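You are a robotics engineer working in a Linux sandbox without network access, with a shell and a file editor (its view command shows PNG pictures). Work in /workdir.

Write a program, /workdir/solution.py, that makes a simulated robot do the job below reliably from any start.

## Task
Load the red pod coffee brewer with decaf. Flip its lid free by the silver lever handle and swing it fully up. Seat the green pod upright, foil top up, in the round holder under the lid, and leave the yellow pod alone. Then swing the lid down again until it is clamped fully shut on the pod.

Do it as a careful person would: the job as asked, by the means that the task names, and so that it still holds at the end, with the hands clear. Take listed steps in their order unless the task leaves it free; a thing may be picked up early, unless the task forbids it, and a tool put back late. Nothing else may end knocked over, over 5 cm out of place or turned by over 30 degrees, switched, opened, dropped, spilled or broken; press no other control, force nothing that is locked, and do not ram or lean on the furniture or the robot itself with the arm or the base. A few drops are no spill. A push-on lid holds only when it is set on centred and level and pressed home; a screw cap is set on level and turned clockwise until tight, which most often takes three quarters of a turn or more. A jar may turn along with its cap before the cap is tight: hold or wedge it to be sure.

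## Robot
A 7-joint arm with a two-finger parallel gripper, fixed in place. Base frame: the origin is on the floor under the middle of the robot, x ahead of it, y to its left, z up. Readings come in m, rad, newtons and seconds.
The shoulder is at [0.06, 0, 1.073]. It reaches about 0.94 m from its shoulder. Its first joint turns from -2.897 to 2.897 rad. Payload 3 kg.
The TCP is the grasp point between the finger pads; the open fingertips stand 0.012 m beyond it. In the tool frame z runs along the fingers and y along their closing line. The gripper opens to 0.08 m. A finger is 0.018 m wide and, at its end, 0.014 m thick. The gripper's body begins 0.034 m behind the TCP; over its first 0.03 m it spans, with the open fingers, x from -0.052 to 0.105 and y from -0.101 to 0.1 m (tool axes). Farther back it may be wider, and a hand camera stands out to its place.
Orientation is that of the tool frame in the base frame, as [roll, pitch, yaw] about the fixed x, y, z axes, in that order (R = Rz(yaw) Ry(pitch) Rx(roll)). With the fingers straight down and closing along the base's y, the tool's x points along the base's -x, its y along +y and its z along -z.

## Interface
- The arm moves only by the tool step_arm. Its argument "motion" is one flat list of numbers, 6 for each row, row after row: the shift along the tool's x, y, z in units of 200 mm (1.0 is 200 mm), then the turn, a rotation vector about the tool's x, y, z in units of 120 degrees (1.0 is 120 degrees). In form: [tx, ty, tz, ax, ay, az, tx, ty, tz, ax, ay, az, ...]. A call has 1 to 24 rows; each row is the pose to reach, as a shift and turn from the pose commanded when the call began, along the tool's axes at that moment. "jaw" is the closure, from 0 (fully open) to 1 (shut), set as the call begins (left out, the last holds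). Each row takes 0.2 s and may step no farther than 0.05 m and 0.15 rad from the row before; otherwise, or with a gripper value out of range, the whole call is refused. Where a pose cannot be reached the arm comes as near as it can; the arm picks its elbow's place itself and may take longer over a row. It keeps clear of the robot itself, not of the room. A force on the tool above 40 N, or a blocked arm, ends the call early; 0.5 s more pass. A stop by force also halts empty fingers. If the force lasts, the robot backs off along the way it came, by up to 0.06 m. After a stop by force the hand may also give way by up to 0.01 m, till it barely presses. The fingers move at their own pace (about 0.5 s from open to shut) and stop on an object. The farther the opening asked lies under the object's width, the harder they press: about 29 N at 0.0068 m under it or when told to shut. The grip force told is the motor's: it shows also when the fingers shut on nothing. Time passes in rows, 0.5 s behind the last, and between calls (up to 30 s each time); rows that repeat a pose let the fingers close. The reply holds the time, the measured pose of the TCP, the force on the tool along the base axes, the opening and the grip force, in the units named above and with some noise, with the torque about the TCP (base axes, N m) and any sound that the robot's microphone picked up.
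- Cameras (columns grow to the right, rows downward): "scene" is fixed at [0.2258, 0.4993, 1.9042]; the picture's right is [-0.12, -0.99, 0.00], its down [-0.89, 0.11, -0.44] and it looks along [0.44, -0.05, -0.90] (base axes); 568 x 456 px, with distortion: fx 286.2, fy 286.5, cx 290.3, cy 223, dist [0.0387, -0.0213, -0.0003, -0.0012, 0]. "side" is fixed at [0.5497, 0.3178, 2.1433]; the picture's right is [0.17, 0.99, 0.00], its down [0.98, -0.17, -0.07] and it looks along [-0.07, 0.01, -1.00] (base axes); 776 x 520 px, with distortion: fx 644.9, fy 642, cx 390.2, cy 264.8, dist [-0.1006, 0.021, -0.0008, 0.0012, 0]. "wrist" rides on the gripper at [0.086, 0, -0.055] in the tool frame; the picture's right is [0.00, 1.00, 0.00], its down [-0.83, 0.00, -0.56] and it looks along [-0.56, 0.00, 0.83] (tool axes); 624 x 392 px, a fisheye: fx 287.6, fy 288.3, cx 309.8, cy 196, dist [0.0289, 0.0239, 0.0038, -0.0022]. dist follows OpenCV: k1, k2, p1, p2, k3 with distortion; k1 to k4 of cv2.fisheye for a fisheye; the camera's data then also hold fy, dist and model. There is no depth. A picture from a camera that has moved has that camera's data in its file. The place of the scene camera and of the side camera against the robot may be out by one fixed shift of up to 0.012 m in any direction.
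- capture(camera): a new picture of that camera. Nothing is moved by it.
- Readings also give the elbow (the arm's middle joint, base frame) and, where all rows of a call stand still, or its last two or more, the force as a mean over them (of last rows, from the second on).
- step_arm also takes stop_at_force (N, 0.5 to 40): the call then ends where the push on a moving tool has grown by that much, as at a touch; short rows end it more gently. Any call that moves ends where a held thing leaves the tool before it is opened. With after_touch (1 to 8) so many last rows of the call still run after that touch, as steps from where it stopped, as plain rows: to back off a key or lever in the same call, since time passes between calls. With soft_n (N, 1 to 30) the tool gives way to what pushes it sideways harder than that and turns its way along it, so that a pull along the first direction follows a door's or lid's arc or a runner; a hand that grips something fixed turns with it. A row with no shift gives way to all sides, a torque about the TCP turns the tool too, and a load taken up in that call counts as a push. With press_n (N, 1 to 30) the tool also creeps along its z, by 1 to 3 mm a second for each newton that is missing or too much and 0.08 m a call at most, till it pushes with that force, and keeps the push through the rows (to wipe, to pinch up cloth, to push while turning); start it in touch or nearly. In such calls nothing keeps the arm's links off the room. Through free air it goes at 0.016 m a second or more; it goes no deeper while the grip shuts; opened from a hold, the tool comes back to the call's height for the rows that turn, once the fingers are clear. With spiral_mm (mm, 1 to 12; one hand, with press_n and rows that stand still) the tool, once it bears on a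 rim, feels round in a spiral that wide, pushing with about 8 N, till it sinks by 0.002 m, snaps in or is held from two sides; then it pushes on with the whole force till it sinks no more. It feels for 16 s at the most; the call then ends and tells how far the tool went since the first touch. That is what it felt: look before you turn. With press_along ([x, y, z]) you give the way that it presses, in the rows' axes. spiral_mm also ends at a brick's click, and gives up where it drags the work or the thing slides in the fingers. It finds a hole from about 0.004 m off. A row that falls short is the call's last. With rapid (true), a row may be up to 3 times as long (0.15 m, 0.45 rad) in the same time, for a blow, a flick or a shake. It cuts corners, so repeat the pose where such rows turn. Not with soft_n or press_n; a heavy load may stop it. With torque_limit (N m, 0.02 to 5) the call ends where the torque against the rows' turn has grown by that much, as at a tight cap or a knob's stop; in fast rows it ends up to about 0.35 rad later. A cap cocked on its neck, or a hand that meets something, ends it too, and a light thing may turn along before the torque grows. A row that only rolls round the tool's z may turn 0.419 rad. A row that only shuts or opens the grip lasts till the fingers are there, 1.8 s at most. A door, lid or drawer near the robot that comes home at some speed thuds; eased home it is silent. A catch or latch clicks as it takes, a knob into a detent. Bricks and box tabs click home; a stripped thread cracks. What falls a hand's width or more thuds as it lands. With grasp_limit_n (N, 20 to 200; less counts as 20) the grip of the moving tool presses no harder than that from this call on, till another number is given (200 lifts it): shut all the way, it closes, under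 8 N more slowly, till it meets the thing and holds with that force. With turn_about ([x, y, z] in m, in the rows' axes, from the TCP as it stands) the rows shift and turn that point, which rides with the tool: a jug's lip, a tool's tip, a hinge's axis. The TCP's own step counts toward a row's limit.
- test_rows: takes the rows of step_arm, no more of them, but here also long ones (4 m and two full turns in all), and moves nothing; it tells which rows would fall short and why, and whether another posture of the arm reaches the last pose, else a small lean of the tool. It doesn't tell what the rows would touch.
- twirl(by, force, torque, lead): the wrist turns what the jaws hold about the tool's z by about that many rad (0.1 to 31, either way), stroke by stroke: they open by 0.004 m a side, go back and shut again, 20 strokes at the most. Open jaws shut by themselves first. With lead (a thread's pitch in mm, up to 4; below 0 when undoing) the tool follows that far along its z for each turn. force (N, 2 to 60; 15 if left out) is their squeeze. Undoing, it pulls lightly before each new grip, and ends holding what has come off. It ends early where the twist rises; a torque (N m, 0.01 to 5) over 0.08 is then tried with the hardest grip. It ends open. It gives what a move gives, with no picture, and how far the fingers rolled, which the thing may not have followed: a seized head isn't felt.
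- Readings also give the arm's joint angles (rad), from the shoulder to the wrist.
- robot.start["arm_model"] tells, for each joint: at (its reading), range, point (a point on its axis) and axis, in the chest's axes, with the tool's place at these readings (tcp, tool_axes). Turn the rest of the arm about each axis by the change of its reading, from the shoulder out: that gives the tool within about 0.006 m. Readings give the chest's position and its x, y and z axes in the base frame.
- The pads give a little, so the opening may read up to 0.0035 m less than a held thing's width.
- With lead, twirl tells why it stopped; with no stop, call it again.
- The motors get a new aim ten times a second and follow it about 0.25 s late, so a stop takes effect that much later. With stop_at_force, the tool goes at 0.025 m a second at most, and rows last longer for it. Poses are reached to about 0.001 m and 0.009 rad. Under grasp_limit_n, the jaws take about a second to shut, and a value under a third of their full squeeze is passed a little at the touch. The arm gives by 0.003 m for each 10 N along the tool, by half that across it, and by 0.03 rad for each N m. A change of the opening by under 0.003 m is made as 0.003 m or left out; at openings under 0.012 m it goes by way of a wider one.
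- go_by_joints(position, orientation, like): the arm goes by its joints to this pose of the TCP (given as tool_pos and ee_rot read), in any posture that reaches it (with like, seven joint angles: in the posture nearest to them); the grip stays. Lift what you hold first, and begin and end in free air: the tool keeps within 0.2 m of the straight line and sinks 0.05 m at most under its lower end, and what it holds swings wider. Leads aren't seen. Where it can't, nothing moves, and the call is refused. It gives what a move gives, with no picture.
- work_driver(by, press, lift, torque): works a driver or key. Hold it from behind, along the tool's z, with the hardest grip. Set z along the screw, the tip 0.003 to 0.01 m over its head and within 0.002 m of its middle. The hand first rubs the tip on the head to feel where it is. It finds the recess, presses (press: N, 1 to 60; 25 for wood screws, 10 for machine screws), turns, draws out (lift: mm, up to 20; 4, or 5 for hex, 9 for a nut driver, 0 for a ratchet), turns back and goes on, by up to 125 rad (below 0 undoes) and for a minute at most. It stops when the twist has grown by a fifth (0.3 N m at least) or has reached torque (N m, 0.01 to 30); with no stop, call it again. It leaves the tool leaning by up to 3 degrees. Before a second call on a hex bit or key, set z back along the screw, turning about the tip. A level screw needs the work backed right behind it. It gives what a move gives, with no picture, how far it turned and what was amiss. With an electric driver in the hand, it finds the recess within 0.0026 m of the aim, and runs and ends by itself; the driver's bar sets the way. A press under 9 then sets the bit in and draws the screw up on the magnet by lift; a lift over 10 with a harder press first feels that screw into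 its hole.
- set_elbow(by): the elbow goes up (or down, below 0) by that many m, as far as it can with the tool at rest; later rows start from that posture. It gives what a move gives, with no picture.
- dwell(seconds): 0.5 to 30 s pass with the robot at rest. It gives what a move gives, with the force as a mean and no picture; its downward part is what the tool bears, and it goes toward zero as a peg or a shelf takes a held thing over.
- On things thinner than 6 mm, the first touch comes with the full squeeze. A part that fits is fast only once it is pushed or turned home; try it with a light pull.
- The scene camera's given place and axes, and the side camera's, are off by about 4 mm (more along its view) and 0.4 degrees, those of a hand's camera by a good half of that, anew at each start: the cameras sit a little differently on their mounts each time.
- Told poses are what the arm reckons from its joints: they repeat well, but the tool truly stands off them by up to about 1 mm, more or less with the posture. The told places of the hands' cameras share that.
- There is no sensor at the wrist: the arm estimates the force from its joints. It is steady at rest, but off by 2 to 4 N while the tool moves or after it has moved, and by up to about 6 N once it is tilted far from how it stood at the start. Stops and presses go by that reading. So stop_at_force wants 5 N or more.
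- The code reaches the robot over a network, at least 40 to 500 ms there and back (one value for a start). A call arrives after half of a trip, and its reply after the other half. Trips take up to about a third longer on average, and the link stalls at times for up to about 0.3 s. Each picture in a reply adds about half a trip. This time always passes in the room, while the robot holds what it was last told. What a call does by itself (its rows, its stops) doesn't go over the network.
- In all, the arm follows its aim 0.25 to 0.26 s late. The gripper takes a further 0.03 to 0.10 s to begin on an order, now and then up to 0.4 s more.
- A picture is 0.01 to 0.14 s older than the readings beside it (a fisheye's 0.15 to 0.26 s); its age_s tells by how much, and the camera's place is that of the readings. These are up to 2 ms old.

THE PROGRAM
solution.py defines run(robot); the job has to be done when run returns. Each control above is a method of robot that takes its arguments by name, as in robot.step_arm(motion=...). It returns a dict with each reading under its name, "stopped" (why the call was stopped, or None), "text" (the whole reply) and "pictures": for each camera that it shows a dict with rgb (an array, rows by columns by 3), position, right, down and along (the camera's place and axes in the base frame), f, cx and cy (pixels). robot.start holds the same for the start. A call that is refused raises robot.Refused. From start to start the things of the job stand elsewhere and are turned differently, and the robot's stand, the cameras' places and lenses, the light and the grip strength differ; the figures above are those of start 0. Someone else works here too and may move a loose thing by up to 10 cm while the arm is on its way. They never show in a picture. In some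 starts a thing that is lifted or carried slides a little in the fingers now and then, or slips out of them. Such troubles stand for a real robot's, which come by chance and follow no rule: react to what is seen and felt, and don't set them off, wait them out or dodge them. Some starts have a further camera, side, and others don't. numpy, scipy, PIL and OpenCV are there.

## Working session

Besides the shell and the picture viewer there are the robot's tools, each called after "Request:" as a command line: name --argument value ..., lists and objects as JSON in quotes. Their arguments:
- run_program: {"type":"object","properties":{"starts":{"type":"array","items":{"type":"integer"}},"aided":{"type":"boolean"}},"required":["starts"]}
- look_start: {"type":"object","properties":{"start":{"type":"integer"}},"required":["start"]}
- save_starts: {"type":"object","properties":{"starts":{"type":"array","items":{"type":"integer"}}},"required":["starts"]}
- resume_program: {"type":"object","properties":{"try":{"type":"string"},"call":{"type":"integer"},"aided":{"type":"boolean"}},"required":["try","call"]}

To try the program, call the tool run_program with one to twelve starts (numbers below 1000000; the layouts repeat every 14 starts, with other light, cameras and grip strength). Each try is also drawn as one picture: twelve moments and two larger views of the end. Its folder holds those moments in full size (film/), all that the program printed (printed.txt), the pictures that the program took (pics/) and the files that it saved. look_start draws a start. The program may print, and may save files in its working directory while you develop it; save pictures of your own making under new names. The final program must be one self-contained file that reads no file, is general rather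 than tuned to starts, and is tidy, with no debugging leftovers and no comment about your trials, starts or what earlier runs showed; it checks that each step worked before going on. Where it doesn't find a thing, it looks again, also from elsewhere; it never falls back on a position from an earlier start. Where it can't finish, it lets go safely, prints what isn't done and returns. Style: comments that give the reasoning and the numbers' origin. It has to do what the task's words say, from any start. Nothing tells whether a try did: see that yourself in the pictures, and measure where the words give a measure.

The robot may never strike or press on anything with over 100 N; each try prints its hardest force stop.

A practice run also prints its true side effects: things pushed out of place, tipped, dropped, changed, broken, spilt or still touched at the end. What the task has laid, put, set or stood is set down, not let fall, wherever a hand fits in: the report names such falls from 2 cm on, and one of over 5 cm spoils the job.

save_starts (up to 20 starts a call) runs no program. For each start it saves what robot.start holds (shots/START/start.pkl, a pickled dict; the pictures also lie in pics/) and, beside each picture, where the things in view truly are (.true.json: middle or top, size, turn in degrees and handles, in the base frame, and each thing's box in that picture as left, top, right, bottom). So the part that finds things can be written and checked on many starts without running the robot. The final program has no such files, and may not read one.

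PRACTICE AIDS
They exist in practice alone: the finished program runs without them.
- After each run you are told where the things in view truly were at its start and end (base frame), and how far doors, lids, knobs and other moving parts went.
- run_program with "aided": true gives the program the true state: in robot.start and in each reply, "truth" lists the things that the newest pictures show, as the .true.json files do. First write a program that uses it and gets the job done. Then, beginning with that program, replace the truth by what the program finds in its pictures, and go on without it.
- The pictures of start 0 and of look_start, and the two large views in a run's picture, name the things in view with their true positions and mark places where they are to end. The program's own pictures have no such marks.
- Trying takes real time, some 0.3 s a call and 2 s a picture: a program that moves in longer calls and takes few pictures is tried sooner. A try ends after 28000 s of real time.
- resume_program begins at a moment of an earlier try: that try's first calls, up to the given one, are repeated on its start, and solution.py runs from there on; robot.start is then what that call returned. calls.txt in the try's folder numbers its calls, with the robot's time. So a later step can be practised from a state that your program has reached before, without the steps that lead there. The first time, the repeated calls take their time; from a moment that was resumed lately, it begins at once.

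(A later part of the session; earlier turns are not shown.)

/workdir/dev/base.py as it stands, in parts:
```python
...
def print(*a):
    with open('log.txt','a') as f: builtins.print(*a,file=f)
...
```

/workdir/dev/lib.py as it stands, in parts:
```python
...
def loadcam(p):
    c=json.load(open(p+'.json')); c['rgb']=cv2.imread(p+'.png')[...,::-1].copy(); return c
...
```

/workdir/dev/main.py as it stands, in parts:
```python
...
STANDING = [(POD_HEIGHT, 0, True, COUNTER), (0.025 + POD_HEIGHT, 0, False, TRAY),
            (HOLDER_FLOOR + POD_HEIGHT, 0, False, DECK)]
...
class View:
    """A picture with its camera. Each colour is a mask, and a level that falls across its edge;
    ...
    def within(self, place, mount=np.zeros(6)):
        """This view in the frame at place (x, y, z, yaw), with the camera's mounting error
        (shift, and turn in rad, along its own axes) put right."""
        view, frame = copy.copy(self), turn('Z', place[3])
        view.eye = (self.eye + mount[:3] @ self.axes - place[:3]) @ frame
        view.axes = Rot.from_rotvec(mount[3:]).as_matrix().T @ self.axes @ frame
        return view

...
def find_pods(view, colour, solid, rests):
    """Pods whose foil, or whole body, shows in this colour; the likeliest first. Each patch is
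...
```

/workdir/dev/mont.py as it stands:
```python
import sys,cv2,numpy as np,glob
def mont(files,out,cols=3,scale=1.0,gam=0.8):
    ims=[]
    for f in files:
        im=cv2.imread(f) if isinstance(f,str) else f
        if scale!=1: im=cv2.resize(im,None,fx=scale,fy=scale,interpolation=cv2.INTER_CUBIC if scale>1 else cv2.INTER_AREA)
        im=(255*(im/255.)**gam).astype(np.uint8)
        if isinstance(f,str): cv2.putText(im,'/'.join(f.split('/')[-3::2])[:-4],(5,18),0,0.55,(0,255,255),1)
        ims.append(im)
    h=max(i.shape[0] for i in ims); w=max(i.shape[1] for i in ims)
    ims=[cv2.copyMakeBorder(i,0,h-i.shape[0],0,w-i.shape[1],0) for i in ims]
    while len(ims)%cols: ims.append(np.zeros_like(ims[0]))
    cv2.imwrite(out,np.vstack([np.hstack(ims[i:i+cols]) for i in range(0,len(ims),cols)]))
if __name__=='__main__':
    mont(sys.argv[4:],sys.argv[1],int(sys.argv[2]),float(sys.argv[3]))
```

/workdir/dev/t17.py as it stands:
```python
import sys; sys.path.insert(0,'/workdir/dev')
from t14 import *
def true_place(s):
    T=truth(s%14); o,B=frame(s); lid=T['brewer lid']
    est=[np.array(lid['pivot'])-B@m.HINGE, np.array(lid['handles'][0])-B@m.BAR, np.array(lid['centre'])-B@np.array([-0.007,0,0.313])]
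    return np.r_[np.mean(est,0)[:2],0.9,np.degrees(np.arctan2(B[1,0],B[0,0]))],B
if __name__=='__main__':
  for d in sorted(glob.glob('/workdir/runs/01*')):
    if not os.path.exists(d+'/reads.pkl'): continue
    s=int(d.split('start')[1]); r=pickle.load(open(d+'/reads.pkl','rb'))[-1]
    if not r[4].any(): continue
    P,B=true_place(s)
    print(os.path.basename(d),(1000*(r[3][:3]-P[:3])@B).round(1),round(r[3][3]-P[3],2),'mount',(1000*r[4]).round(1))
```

View /workdir/dev/o.png

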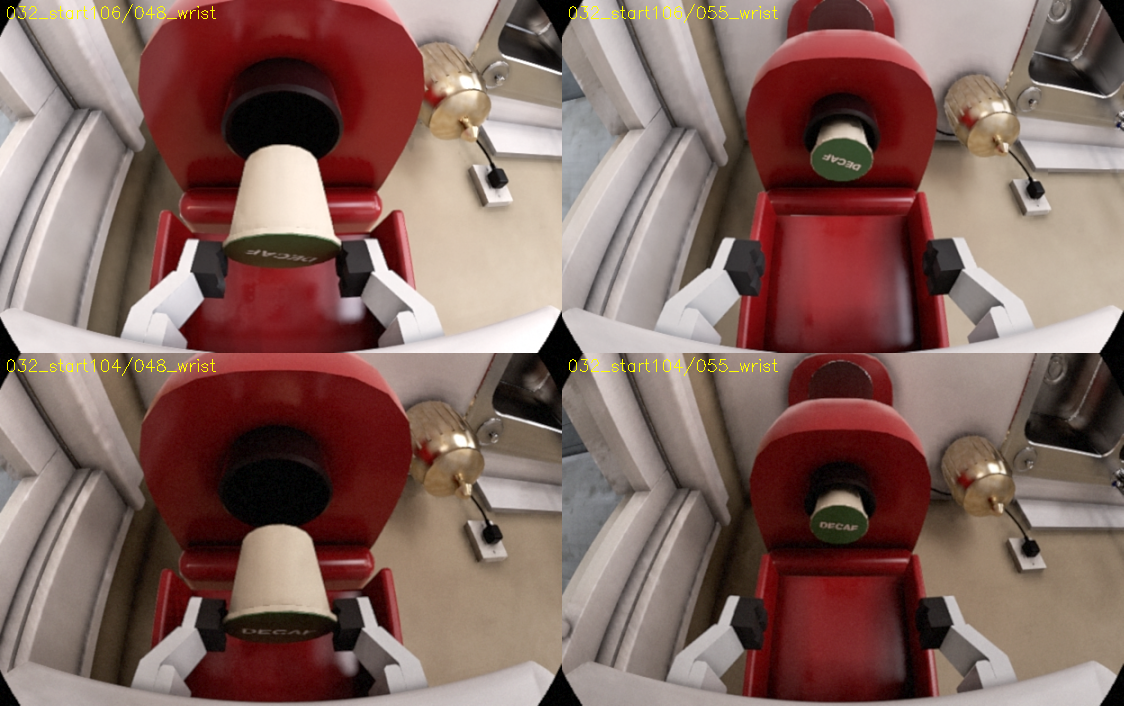

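Request:
run_program --starts '[112,113,200,301,402,503,604,705,806,907,1009,1111]' --aided false

```text
start 112: the program ran to its end; ended at 144 s after 64 calls; force stops 0; side effects: none; picture: runs/033_start112/film.png
truly, at the start (base frame, m): brewer lid middle [0.625, 0.378, 1.213], turned to -0.0 degrees (shut 0.0, open 95.0); decaf pod middle [0.473, 0.422, 0.92], turned -50.0 degrees
truly, at the end (base frame, m): brewer lid middle [0.625, 0.378, 1.213], turned to -0.0 degrees (shut 0.0, open 95.0); decaf pod middle [0.631, 0.382, 1.201], turned -18.0 degrees; back window middle [0.638, 0.005, 1.315], slid to 0.0 (shut 0.0, open 0.36); large cup button middle [0.745, 0.455, 1.214], slid to -0.0 (shut 0.0, open 0.004); small cup button middle [0.702, 0.497, 1.214], slid to -0.0 (shut 0.0, open 0.004); back window lock middle [0.631, -0.001, 1.573], turned to 0.0 degrees (shut 0.0, open 100.0); pod coffee brewer middle [0.696, 0.448, 1.055], turned -45.0 degrees
truly, parts that move: brewer lid turns from 0 (shut) to 95 (open) degrees: -0 at the start, -0 to 95 on the way, -0 at the end; back window slides from 0 (shut) to 360 (open) mm: 0 at the start, 0 to 0 on the way, 0 at the end; back window lock turns from 0 (shut) to 100 (open) degrees: 0 at the start, 0 to 0 on the way, 0 at the end; small cup button slides from 0 (shut) to 4 (open) mm: -0 at the start, -0 to -0 on the way, -0 at the end; large cup button slides from 0 (shut) to 4 (open) mm: -0 at the start, -0 to -0 on the way, -0 at the end
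The lid is up, at 94.5 degrees.
The pod has slid by 3 mm in the fingers.
The pod is seated, 1.8 mm off centre.
The lid is shut, at -0.1 degrees.
The brewer is loaded with the decaf pod and shut.

start 113: the program ran to its end; ended at 135 s after 59 calls; force stops 0; side effects: none; picture: runs/033_start113/film.png
truly, at the start (base frame, m): brewer lid middle [0.696, 0.378, 1.213], turned to -0.0 degrees (shut 0.0, open 95.0); decaf pod middle [0.382, 0.288, 0.92], turned 47.0 degrees; back window lock middle [0.702, -0.001, 1.573], turned to 0.0 degrees (shut 0.0, open 100.0)
truly, at the end (base frame, m): brewer lid middle [0.696, 0.378, 1.213], turned to -0.0 degrees (shut 0.0, open 95.0); decaf pod middle [0.702, 0.384, 1.201], turned 16.0 degrees; back window middle [0.709, 0.005, 1.315], slid to 0.0 (shut 0.0, open 0.36); back window lock middle [0.702, -0.001, 1.573], turned to 0.0 degrees (shut 0.0, open 100.0); large cup button middle [0.815, 0.455, 1.214], slid to -0.0 (shut 0.0, open 0.004); small cup button middle [0.773, 0.497, 1.214], slid to -0.0 (shut 0.0, open 0.004); pod coffee brewer middle [0.766, 0.448, 1.055], turned -45.0 degrees
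truly, parts that move: brewer lid turns from 0 (shut) to 95 (open) degrees: -0 at the start, -0 to 95 on the way, -0 at the end; back window lock turns from 0 (shut) to 100 (open) degrees: 0 at the start, 0 to 0 on the way, 0 at the end; back window slides from 0 (shut) to 360 (open) mm: 0 at the start, 0 to 0 on the way, 0 at the end; small cup button slides from 0 (shut) to 4 (open) mm: -0 at the start, -0 to -0 on the way, -0 at the end; large cup button slides from 0 (shut) to 4 (open) mm: -0 at the start, -0 to -0 on the way, -0 at the end; corner drawer slides from 0 (shut) to 368 (open) mm: 0 at the start, 0 to 0 on the way, 0 at the end
The lid is up, at 93.2 degrees.
The pod is seated, 0.8 mm off centre.
The lid is shut, at -0.5 degrees.
The brewer is loaded with the decaf pod and shut.

start 200: the program ran to its end; ended at 129 s after 56 calls; force stops 0; side effects: none; picture: runs/033_start200/film.png
truly, at the start (base frame, m): brewer lid middle [0.625, 0.378, 1.213], turned to -0.0 degrees (shut 0.0, open 95.0); decaf pod middle [0.348, 0.286, 0.92], turned -97.0 degrees; brewer pod holder top [0.63, 0.383, 1.179], turned -45.0 degrees; back window lock middle [0.631, -0.001, 1.573], turned to 0.0 degrees (shut 0.0, open 100.0); back window middle [0.638, 0.005, 1.315], slid to 0.0 (shut 0.0, open 0.36)
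truly, at the end (base frame, m): brewer lid middle [0.625, 0.378, 1.213], turned to -0.0 degrees (shut 0.0, open 95.0); decaf pod middle [0.63, 0.383, 1.201], turned -157.0 degrees; brewer pod holder top [0.63, 0.383, 1.179], turned -45.0 degrees; back window middle [0.638, 0.005, 1.315], slid to 0.0 (shut 0.0, open 0.36); small cup button middle [0.702, 0.497, 1.214], slid to -0.0 (shut 0.0, open 0.004); large cup button middle [0.745, 0.455, 1.214], slid to -0.0 (shut 0.0, open 0.004); back window lock middle [0.631, -0.001, 1.573], turned to 0.0 degrees (shut 0.0, open 100.0); pod coffee brewer middle [0.696, 0.448, 1.055], turned -45.0 degrees
truly, parts that move: brewer lid turns from 0 (shut) to 95 (open) degrees: -0 at the start, -0 to 95 on the way, -0 at the end; back window lock turns from 0 (shut) to 100 (open) degrees: 0 at the start, 0 to 0 on the way, 0 at the end; back window slides from 0 (shut) to 360 (open) mm: 0 at the start, 0 to 0 on the way, 0 at the end; small cup button slides from 0 (shut) to 4 (open) mm: -0 at the start, -0 to -0 on the way, -0 at the end; large cup button slides from 0 (shut) to 4 (open) mm: -0 at the start, -0 to -0 on the way, -0 at the end
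The lid is up, at 94.7 degrees.
The pod is seated, 0.8 mm off centre.
The lid is shut, at 0.1 degrees.
The brewer is loaded with the decaf pod and shut.

start 301: the program ran to its end; ended at 127 s after 55 calls; force stops 0; side effects: none; picture: runs/033_start301/film.png
truly, at the start (base frame, m): brewer lid middle [0.696, 0.166, 1.213], turned to -0.0 degrees (shut 0.0, open 95.0); decaf pod middle [0.462, 0.127, 0.92], turned 136.0 degrees; brewer pod holder top [0.701, 0.171, 1.179], turned -45.0 degrees; back window middle [0.709, -0.207, 1.315], slid to 0.0 (shut 0.0, open 0.36)
truly, at the end (base frame, m): brewer lid middle [0.696, 0.166, 1.213], turned to -0.0 degrees (shut 0.0, open 95.0); decaf pod middle [0.702, 0.17, 1.201], turned 125.0 degrees; brewer pod holder top [0.701, 0.17, 1.179], turned -45.0 degrees; large cup button middle [0.815, 0.243, 1.214], slid to -0.0 (shut 0.0, open 0.004); small cup button middle [0.773, 0.285, 1.214], slid to -0.0 (shut 0.0, open 0.004); back window middle [0.709, -0.207, 1.315], slid to 0.0 (shut 0.0, open 0.36); pod coffee brewer middle [0.766, 0.236, 1.055], turned -45.0 degrees
truly, parts that move: brewer lid turns from 0 (shut) to 95 (open) degrees: -0 at the start, -0 to 95 on the way, -0 at the end; back window slides from 0 (shut) to 360 (open) mm: 0 at the start, 0 to 0 on the way, 0 at the end; small cup button slides from 0 (shut) to 4 (open) mm: -0 at the start, -0 to -0 on the way, -0 at the end; large cup button slides from 0 (shut) to 4 (open) mm: -0 at the start, -0 to -0 on the way, -0 at the end; corner drawer slides from 0 (shut) to 368 (open) mm: 0 at the start, 0 to 0 on the way, 0 at the end
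The lid is up, at 95.0 degrees.
The pod has slid by 3 mm in the fingers.
The pod is seated, 0.6 mm off centre.
The lid is shut, at -0.1 degrees.
The brewer is loaded with the decaf pod and shut.

start 402: the program ran to its end; ended at 124 s after 58 calls; force stops 0; side effects: none; picture: runs/033_start402/film.png
truly, at the start (base frame, m): brewer lid middle [0.625, 0.307, 1.213], turned to -0.0 degrees (shut 0.0, open 95.0); decaf pod middle [0.29, 0.281, 0.92], turned 134.0 degrees; brewer pod holder top [0.63, 0.312, 1.179], turned -45.0 degrees
truly, at the end (base frame, m): brewer lid middle [0.625, 0.307, 1.213], turned to -0.0 degrees (shut 0.0, open 95.0); decaf pod middle [0.631, 0.313, 1.201], turned 30.0 degrees; brewer pod holder top [0.63, 0.312, 1.179], turned -45.0 degrees; small cup button middle [0.702, 0.426, 1.214], slid to -0.0 (shut 0.0, open 0.004); large cup button middle [0.745, 0.384, 1.214], slid to -0.0 (shut 0.0, open 0.004); back window middle [0.638, -0.066, 1.315], slid to 0.0 (shut 0.0, open 0.36); pod coffee brewer middle [0.696, 0.377, 1.055], turned -45.0 degrees
truly, parts that move: brewer lid turns from 0 (shut) to 95 (open) degrees: -0 at the start, -0 to 95 on the way, -0 at the end; back window slides from 0 (shut) to 360 (open) mm: 0 at the start, 0 to 0 on the way, 0 at the end; small cup button slides from 0 (shut) to 4 (open) mm: -0 at the start, -0 to -0 on the way, -0 at the end; large cup button slides from 0 (shut) to 4 (open) mm: -0 at the start, -0 to -0 on the way, -0 at the end
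The lid is up, at 94.5 degrees.
The pod is seated, 0.4 mm off centre.
The lid is shut, at -0.2 degrees.
The brewer is loaded with the decaf pod and shut.

start 503: the program ran to its end; ended at 133 s after 55 calls; force stops 0; side effects: none; picture: runs/033_start503/film.png
truly, at the start (base frame, m): brewer lid middle [0.225, 0.659, 1.213], turned to -0.0 degrees (shut 0.0, open 95.0); decaf pod middle [0.055, 0.437, 0.92], turned 166.0 degrees; brewer pod holder top [0.225, 0.666, 1.179], turned 0.0 degrees; back window lock middle [0.497, 0.396, 1.573], turned to 0.0 degrees (shut 0.0, open 100.0); back window middle [0.498, 0.405, 1.315], slid to 0.0 (shut 0.0, open 0.36)
truly, at the end (base frame, m): brewer lid middle [0.225, 0.659, 1.213], turned to -0.0 degrees (shut 0.0, open 95.0); decaf pod middle [0.225, 0.668, 1.201], turned 151.0 degrees; brewer pod holder top [0.225, 0.666, 1.179], turned 0.0 degrees; back window middle [0.498, 0.405, 1.315], slid to 0.0 (shut 0.0, open 0.36); large cup button middle [0.255, 0.798, 1.214], slid to -0.0 (shut 0.0, open 0.004); small cup button middle [0.195, 0.798, 1.214], slid to -0.0 (shut 0.0, open 0.004); back window lock middle [0.497, 0.396, 1.573], turned to 0.0 degrees (shut 0.0, open 100.0); pod coffee brewer middle [0.225, 0.759, 1.055], turned 0.0 degrees
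truly, parts that move: brewer lid turns from 0 (shut) to 95 (open) degrees: -0 at the start, -0 to 95 on the way, -0 at the end; back window lock turns from 0 (shut) to 100 (open) degrees: 0 at the start, 0 to 0 on the way, 0 at the end; back window slides from 0 (shut) to 360 (open) mm: 0 at the start, 0 to 0 on the way, 0 at the end; small cup button slides from 0 (shut) to 4 (open) mm: -0 at the start, -0 to -0 on the way, -0 at the end; large cup button slides from 0 (shut) to 4 (open) mm: -0 at the start, -0 to -0 on the way, -0 at the end
The lid is up, at 94.9 degrees.
The pod is seated, 0.3 mm off centre.
The lid is shut, at -0.0 degrees.
The brewer is loaded with the decaf pod and shut.

start 604: the program ran to its end; ended at 118 s after 55 calls; force stops 0; side effects: none; picture: runs/033_start604/film.png
truly, at the start (base frame, m): brewer lid middle [0.275, 0.609, 1.213], turned to -0.0 degrees (shut 0.0, open 95.0); decaf pod middle [0.059, 0.567, 0.92], turned -147.0 degrees; brewer pod holder top [0.275, 0.616, 1.179], turned 0.0 degrees; back window lock middle [0.547, 0.346, 1.573], turned to 0.0 degrees (shut 0.0, open 100.0); back window middle [0.548, 0.355, 1.315], slid to 0.0 (shut 0.0, open 0.36)
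truly, at the end (base frame, m): brewer lid middle [0.275, 0.609, 1.213], turned to -0.0 degrees (shut 0.0, open 95.0); decaf pod middle [0.276, 0.617, 1.201], turned -148.0 degrees; brewer pod holder top [0.275, 0.616, 1.179], turned 0.0 degrees; small cup button middle [0.245, 0.748, 1.214], slid to -0.0 (shut 0.0, open 0.004); large cup button middle [0.305, 0.748, 1.214], slid to -0.0 (shut 0.0, open 0.004); back window middle [0.548, 0.355, 1.315], slid to 0.0 (shut 0.0, open 0.36); back window lock middle [0.547, 0.346, 1.573], turned to 0.0 degrees (shut 0.0, open 100.0); pod coffee brewer middle [0.275, 0.709, 1.055], turned 0.0 degrees
truly, parts that move: brewer lid turns from 0 (shut) to 95 (open) degrees: -0 at the start, -0 to 95 on the way, -0 at the end; back window lock turns from 0 (shut) to 100 (open) degrees: 0 at the start, 0 to 0 on the way, 0 at the end; back window slides from 0 (shut) to 360 (open) mm: 0 at the start, 0 to 0 on the way, 0 at the end; small cup button slides from 0 (shut) to 4 (open) mm: -0 at the start, -0 to -0 on the way, -0 at the end; large cup button slides from 0 (shut) to 4 (open) mm: -0 at the start, -0 to -0 on the way, -0 at the end
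The lid is up, at 95.0 degrees.
The pod is seated, 0.7 mm off centre.
The lid is shut, at -0.1 degrees.
The brewer is loaded with the decaf pod and shut.

start 705: the program ran to its end; ended at 147 s after 55 calls; force stops 0; side effects: none; picture: runs/033_start705/film.png
truly, at the start (base frame, m): brewer lid middle [0.709, -0.175, 1.213], turned to -0.0 degrees (shut 0.0, open 95.0); decaf pod middle [0.641, 0.152, 0.92], turned -45.0 degrees; back window lock middle [0.446, -0.447, 1.573], turned to 0.0 degrees (shut 0.0, open 100.0); back window middle [0.455, -0.448, 1.315], slid to 0.0 (shut 0.0, open 0.36)
truly, at the end (base frame, m): brewer lid middle [0.709, -0.175, 1.213], turned to -0.0 degrees (shut 0.0, open 95.0); decaf pod middle [0.719, -0.175, 1.201], turned -30.0 degrees; large cup button middle [0.848, -0.205, 1.214], slid to -0.0 (shut 0.0, open 0.004); small cup button middle [0.848, -0.145, 1.214], slid to -0.0 (shut 0.0, open 0.004); back window middle [0.455, -0.448, 1.315], slid to 0.0 (shut 0.0, open 0.36); back window lock middle [0.446, -0.447, 1.573], turned to 0.0 degrees (shut 0.0, open 100.0); pod coffee brewer middle [0.809, -0.175, 1.055], turned -90.0 degrees
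truly, parts that move: brewer lid turns from 0 (shut) to 95 (open) degrees: -0 at the start, -0 to 95 on the way, -0 at the end; back window lock turns from 0 (shut) to 100 (open) degrees: 0 at the start, 0 to 0 on the way, 0 at the end; back window slides from 0 (shut) to 360 (open) mm: 0 at the start, 0 to 0 on the way, 0 at the end; small cup button slides from 0 (shut) to 4 (open) mm: -0 at the start, -0 to -0 on the way, -0 at the end; large cup button slides from 0 (shut) to 4 (open) mm: -0 at the start, -0 to -0 on the way, -0 at the end
The lid is up, at 94.7 degrees.
The pod is seated, 1.5 mm off centre.
The lid is shut, at -0.5 degrees.
The brewer is loaded with the decaf pod and shut.

start 806: the program ran to its end; ended at 133 s after 56 calls; force stops 0; side effects: none; picture: runs/033_start806/film.png
truly, at the start (base frame, m): brewer lid middle [0.59, 0.413, 1.213], turned to -0.0 degrees (shut 0.0, open 95.0); decaf pod middle [0.305, 0.436, 0.92], turned 4.0 degrees
truly, at the end (base frame, m): brewer lid middle [0.59, 0.413, 1.213], turned to -0.0 degrees (shut 0.0, open 95.0); decaf pod middle [0.595, 0.42, 1.201], turned -72.0 degrees; large cup button middle [0.709, 0.49, 1.214], slid to -0.0 (shut 0.0, open 0.004); small cup button middle [0.667, 0.533, 1.214], slid to -0.0 (shut 0.0, open 0.004); back window middle [0.603, 0.04, 1.315], slid to 0.0 (shut 0.0, open 0.36); pod coffee brewer middle [0.66, 0.484, 1.055], turned -45.0 degrees
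truly, parts that move: brewer lid turns from 0 (shut) to 95 (open) degrees: -0 at the start, -0 to 95 on the way, -0 at the end; back window slides from 0 (shut) to 360 (open) mm: 0 at the start, 0 to 0 on the way, 0 at the end; small cup button slides from 0 (shut) to 4 (open) mm: -0 at the start, -0 to -0 on the way, -0 at the end; large cup button slides from 0 (shut) to 4 (open) mm: -0 at the start, -0 to -0 on the way, -0 at the end
The lid is up, at 95.0 degrees.
The pod has slid by 4 mm in the fingers.
The pod is seated, 1.3 mm off centre.
The lid is shut, at 0.0 degrees.
The brewer is loaded with the decaf pod and shut.

start 907: the program ran to its end; ended at 121 s after 55 calls; force stops 0; side effects: none; picture: runs/033_start907/film.png
truly, at the start (base frame, m): brewer lid middle [0.661, 0.413, 1.213], turned to -0.0 degrees (shut 0.0, open 95.0); decaf pod middle [0.434, 0.472, 0.92], turned -84.0 degrees; brewer pod holder top [0.665, 0.418, 1.179], turned -45.0 degrees
truly, at the end (base frame, m): brewer lid middle [0.661, 0.413, 1.213], turned to -0.0 degrees (shut 0.0, open 95.0); decaf pod middle [0.667, 0.418, 1.201], turned -84.0 degrees; brewer pod holder top [0.665, 0.418, 1.179], turned -45.0 degrees; back window middle [0.674, 0.04, 1.315], slid to 0.0 (shut 0.0, open 0.36); small cup button middle [0.738, 0.532, 1.214], slid to -0.0 (shut 0.0, open 0.004); large cup button middle [0.78, 0.49, 1.214], slid to -0.0 (shut 0.0, open 0.004); pod coffee brewer middle [0.731, 0.484, 1.055], turned -45.0 degrees
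truly, parts that move: brewer lid turns from 0 (shut) to 95 (open) degrees: -0 at the start, -0 to 95 on the way, -0 at the end; back window slides from 0 (shut) to 360 (open) mm: 0 at the start, 0 to 0 on the way, 0 at the end; small cup button slides from 0 (shut) to 4 (open) mm: -0 at the start, -0 to -0 on the way, -0 at the end; large cup button slides from 0 (shut) to 4 (open) mm: -0 at the start, -0 to -0 on the way, -0 at the end
The lid is up, at 94.9 degrees.
The pod is seated, 1.3 mm off centre.
The lid is shut, at 0.1 degrees.
The brewer is loaded with the decaf pod and shut.

start 1009: the program ran to its end; ended at 127 s after 55 calls; force stops 0; side effects: none; picture: runs/033_start1009/film.png
truly, at the start (base frame, m): brewer lid middle [0.696, 0.378, 1.213], turned to -0.0 degrees (shut 0.0, open 95.0); decaf pod middle [0.383, 0.288, 0.92], turned 47.0 degrees; brewer pod holder top [0.701, 0.383, 1.179], turned -45.0 degrees; back window lock middle [0.702, -0.001, 1.573], turned to 0.0 degrees (shut 0.0, open 100.0); back window middle [0.709, 0.005, 1.315], slid to 0.0 (shut 0.0, open 0.36)
truly, at the end (base frame, m): brewer lid middle [0.696, 0.378, 1.213], turned to -0.0 degrees (shut 0.0, open 95.0); decaf pod middle [0.703, 0.383, 1.201], turned 17.0 degrees; brewer pod holder top [0.701, 0.383, 1.179], turned -45.0 degrees; back window middle [0.709, 0.005, 1.315], slid to 0.0 (shut 0.0, open 0.36); back window lock middle [0.702, -0.001, 1.573], turned to 0.0 degrees (shut 0.0, open 100.0); large cup button middle [0.815, 0.455, 1.214], slid to -0.0 (shut 0.0, open 0.004); small cup button middle [0.773, 0.497, 1.214], slid to -0.0 (shut 0.0, open 0.004); pod coffee brewer middle [0.766, 0.448, 1.055], turned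 -45.0 degrees
truly, parts that move: brewer lid turns from 0 (shut) to 95 (open) degrees: -0 at the start, -0 to 95 on the way, -0 at the end; back window lock turns from 0 (shut) to 100 (open) degrees: 0 at the start, 0 to 0 on the way, 0 at the end; back window slides from 0 (shut) to 360 (open) mm: 0 at the start, 0 to 0 on the way, 0 at the end; small cup button slides from 0 (shut) to 4 (open) mm: -0 at the start, -0 to -0 on the way, -0 at the end; large cup button slides from 0 (shut) to 4 (open) mm: -0 at the start, -0 to -0 on the way, -0 at the end; corner drawer slides from 0 (shut) to 368 (open) mm: 0 at the start, 0 to 0 on the way, 0 at the end
The lid is up, at 92.2 degrees.
The pod is seated, 1.8 mm off centre.
The lid is shut, at -0.5 degrees.
The brewer is loaded with the decaf pod and shut.

start 1111: the program ran to its end; ended at 121 s after 58 calls; force stops 0; side effects: none; picture: runs/033_start1111/film.png
truly, at the start (base frame, m): brewer lid middle [0.709, -0.175, 1.213], turned to -0.0 degrees (shut 0.0, open 95.0); decaf pod middle [0.641, 0.152, 0.92], turned -45.0 degrees; brewer pod holder top [0.716, -0.175, 1.179], turned -90.0 degrees; back window middle [0.455, -0.448, 1.315], slid to 0.0 (shut 0.0, open 0.36)
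truly, at the end (base frame, m): brewer lid middle [0.709, -0.175, 1.213], turned to -0.0 degrees (shut 0.0, open 95.0); decaf pod middle [0.718, -0.176, 1.201], turned -43.0 degrees; brewer pod holder top [0.716, -0.175, 1.179], turned -90.0 degrees; small cup button middle [0.848, -0.145, 1.214], slid to -0.0 (shut 0.0, open 0.004); large cup button middle [0.848, -0.205, 1.214], slid to -0.0 (shut 0.0, open 0.004); back window middle [0.455, -0.448, 1.315], slid to 0.0 (shut 0.0, open 0.36); pod coffee brewer middle [0.809, -0.175, 1.055], turned -90.0 degrees
truly, parts that move: brewer lid turns from 0 (shut) to 95 (open) degrees: -0 at the start, -0 to 95 on the way, -0 at the end; back window slides from 0 (shut) to 360 (open) mm: 0 at the start, 0 to 0 on the way, 0 at the end; small cup button slides from 0 (shut) to 4 (open) mm: -0 at the start, -0 to -0 on the way, -0 at the end; large cup button slides from 0 (shut) to 4 (open) mm: -0 at the start, -0 to -0 on the way, -0 at the end
The lid is up, at 94.8 degrees.
The pod is not as it was seen before.
The pod is seated, 0.8 mm off centre.
The lid is shut, at -0.4 degrees.
The brewer is loaded with the decaf pod and shut.
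```

```bash
cd /workdir; cmp solution.py dev/main.py && cmp solution.py runs/033_start112/solution.py && echo same; for d in runs/032_* runs/033_*; do echo -n "$(basename $d | cut -c10-):$(grep -c capture $d/calls.txt) "; done; echo; for s in 112 1009; do awk '{printf "%s%s ", $2, ($4=="capture"?"C":"")}' runs/033_start$s/calls.txt; echo; done; python dev/mont.py dev/o.png 4 0.5 $(ls runs/033_start112/pics/*wrist.png | tail -n +2); grep -h -E "slid by|slipped|not as it|leant|Not done" runs/03[23]_*/printed.txt | sort | uniq -c
```

```text
same
100:13 101:14 102:13 103:14 104:13 105:14 106:13 107:15 108:13 109:13 110:13 111:13 1009:13 1111:14 112:15 113:14 200:13 301:13 402:13 503:13 604:13 705:13 806:13 907:13 
3.5 5.7 5.8C 8.6 8.7C 11.8 11.9C 17.4 17.5C 19.6 19.7C 21.9 24.7 26.7 35.0 39.0 40.8 42.5 43.7 45.3 47.3 47.4C 51.5 51.6C 54.1 54.2C 59.4 59.5C 63.2 67.2 69.0 73.7 76.4 76.5C 82.3 83.5 83.6C 87.3 89.9 91.5 94.0 97.2 99.5 102.1 102.2C 103.5 106.2 107.8 109.7 111.3 111.4C 115.2 115.3C 117.4 120.2 122.3 130.5 134.2 136.7 138.5 139.9 141.5 143.5 143.6C 
3.2 5.5 5.8C 8.5 8.7C 12.0 12.3C 18.1 18.3C 20.7 21.1C 23.4 26.4 28.4 36.8 41.0 43.1 44.9 46.2 48.0 50.4 50.6C 55.0 55.3C 57.8 58.1C 62.9 63.1C 67.1 69.3 71.0 72.4 75.8 78.4 81.2 81.5C 83.0 86.0 87.8 89.8 92.0 92.3C 96.3 96.6C 99.2 102.2 104.2 112.5 116.3 119.0 120.8 122.2 124.1 126.2 126.5C 
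      1 The pod has slid by 10 mm in the fingers.
      2 The pod has slid by 3 mm in the fingers.
      2 The pod has slid by 4 mm in the fingers.
      4 The pod is not as it was seen before.
```

View /workdir/dev/o.png

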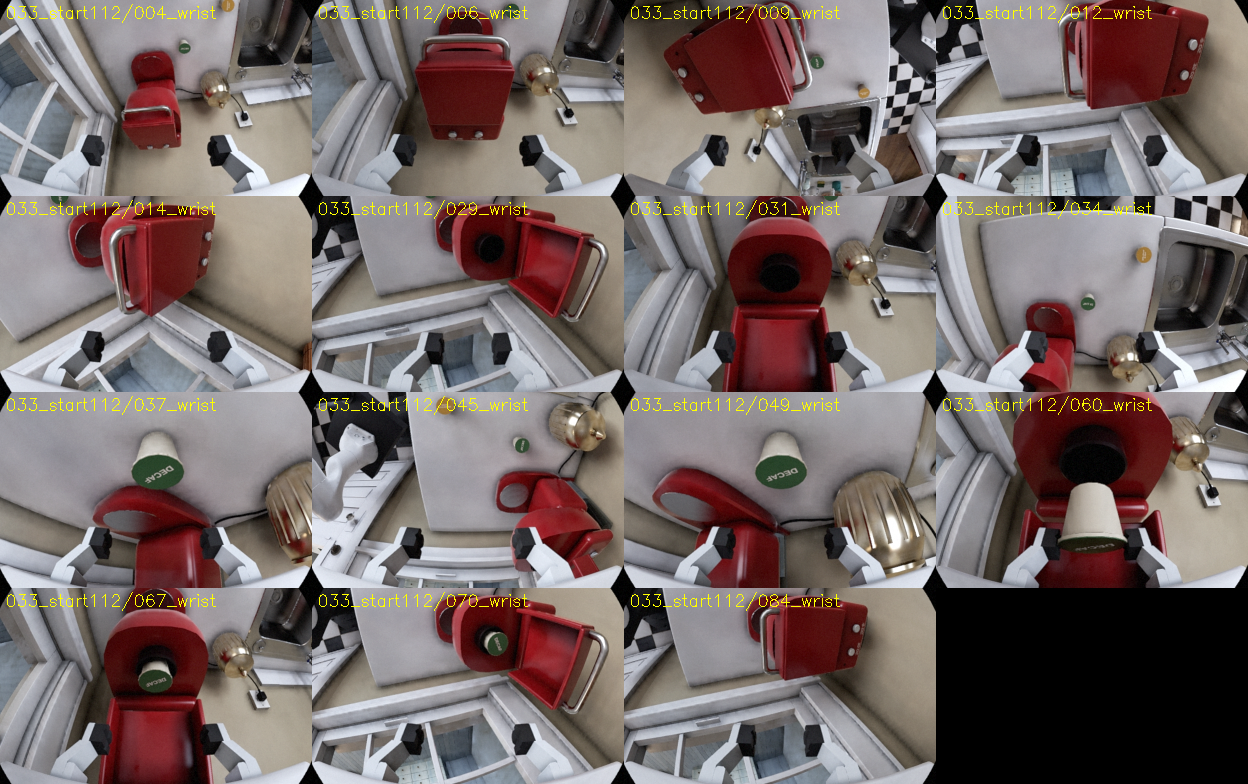

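```bash
cd /workdir; cat > dev/t41.py <<'EOF'
import sys; sys.path.insert(0,'/workdir/dev')
from t21 import *
import glob, os
for d in sys.argv[1:]:
    s=int(d.split('start')[-1]); P,B=true_place(s%14); out=[]
    for f in sorted(glob.glob('/workdir/runs/'+d+'/pics/*wrist.png'))[6:-3]:
        v=m.View(loadcam(f[:-4])).within(P); g=m.find_pods(v,'green',m.FOIL,m.STANDING[:1])
        out.append(os.path.basename(f)[:3]+':'+(str((1000*g[0].top[:2]).round().astype(int)) if g else '-'))
    print(d,' '.join(out))
EOF
python dev/t41.py 033_start112 032_start103 033_start113 032_start101 032_start105 032_start107 033_start1111; for d in 032_start103 033_start113; do awk '{printf "%s%s ", $2, ($4=="capture"?"C":"")}' runs/$d/calls.txt; echo; done
```

```text
033_start112 029:- 031:- 034:[-86 138] 037:[-84 141] 045:[-17 192] 049:[-20 192] 060:-
032_start103 029:- 032:[-74 324] 034:[-75 324] 037:[-75 326] 048:- 053:-
033_start113 030:- 033:- 035:[-294  156] 038:[-295  156] 049:- 054:-
032_start101 029:[-262  112] 031:- 034:[-259  112] 036:[-268   42] 040:[-269   33] 050:-
032_start105 028:- 030:- 033:[-201  139] 035:[-180   45] 039:[-179   44] 050:-
032_start107 029:[-120  116] 032:- 034:[-121  117] 037:- 041:[-210  131] 045:[-212  130] 056:-
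033_start1111 028:- 030:[-77 327] 033:[-78 327] 035:[-78 241] 039:[-78 238] 050:-
2.6 4.5 4.8C 7.8 8.2C 11.6 12.0C 17.9 18.2C 20.8 21.1C 23.8 26.9 29.2 37.7 42.0 44.1 45.8 47.3 49.2 51.5 51.8C 56.3 56.7C 59.5 59.9C 65.1 65.4C 69.5 72.3 74.2 76.3 79.8 83.6 86.5 86.9C 88.5 90.4 92.1 92.5C 94.2 97.2 99.1 101.2 103.0 103.4C 107.5 107.9C 110.4 113.5 115.8 124.3 128.2 131.1 133.4 134.9 136.9 139.2 139.6C 
2.7 5.0 5.3C 8.0 8.3C 11.7 12.0C 17.9 18.2C 20.7 21.1C 23.5 26.5 28.6 37.0 41.2 43.3 45.1 46.6 48.5 51.0 51.3C 55.6 55.9C 58.6 58.9C 63.8 64.1C 68.2 70.6 72.4 73.8 77.3 79.9 82.7 83.1C 84.7 86.8 88.5 88.8C 90.4 93.4 95.3 97.3 99.3 99.7C 103.8 104.1C 106.7 109.8 112.0 120.5 124.3 127.0 128.9 130.4 132.2 134.5 134.8C 
```

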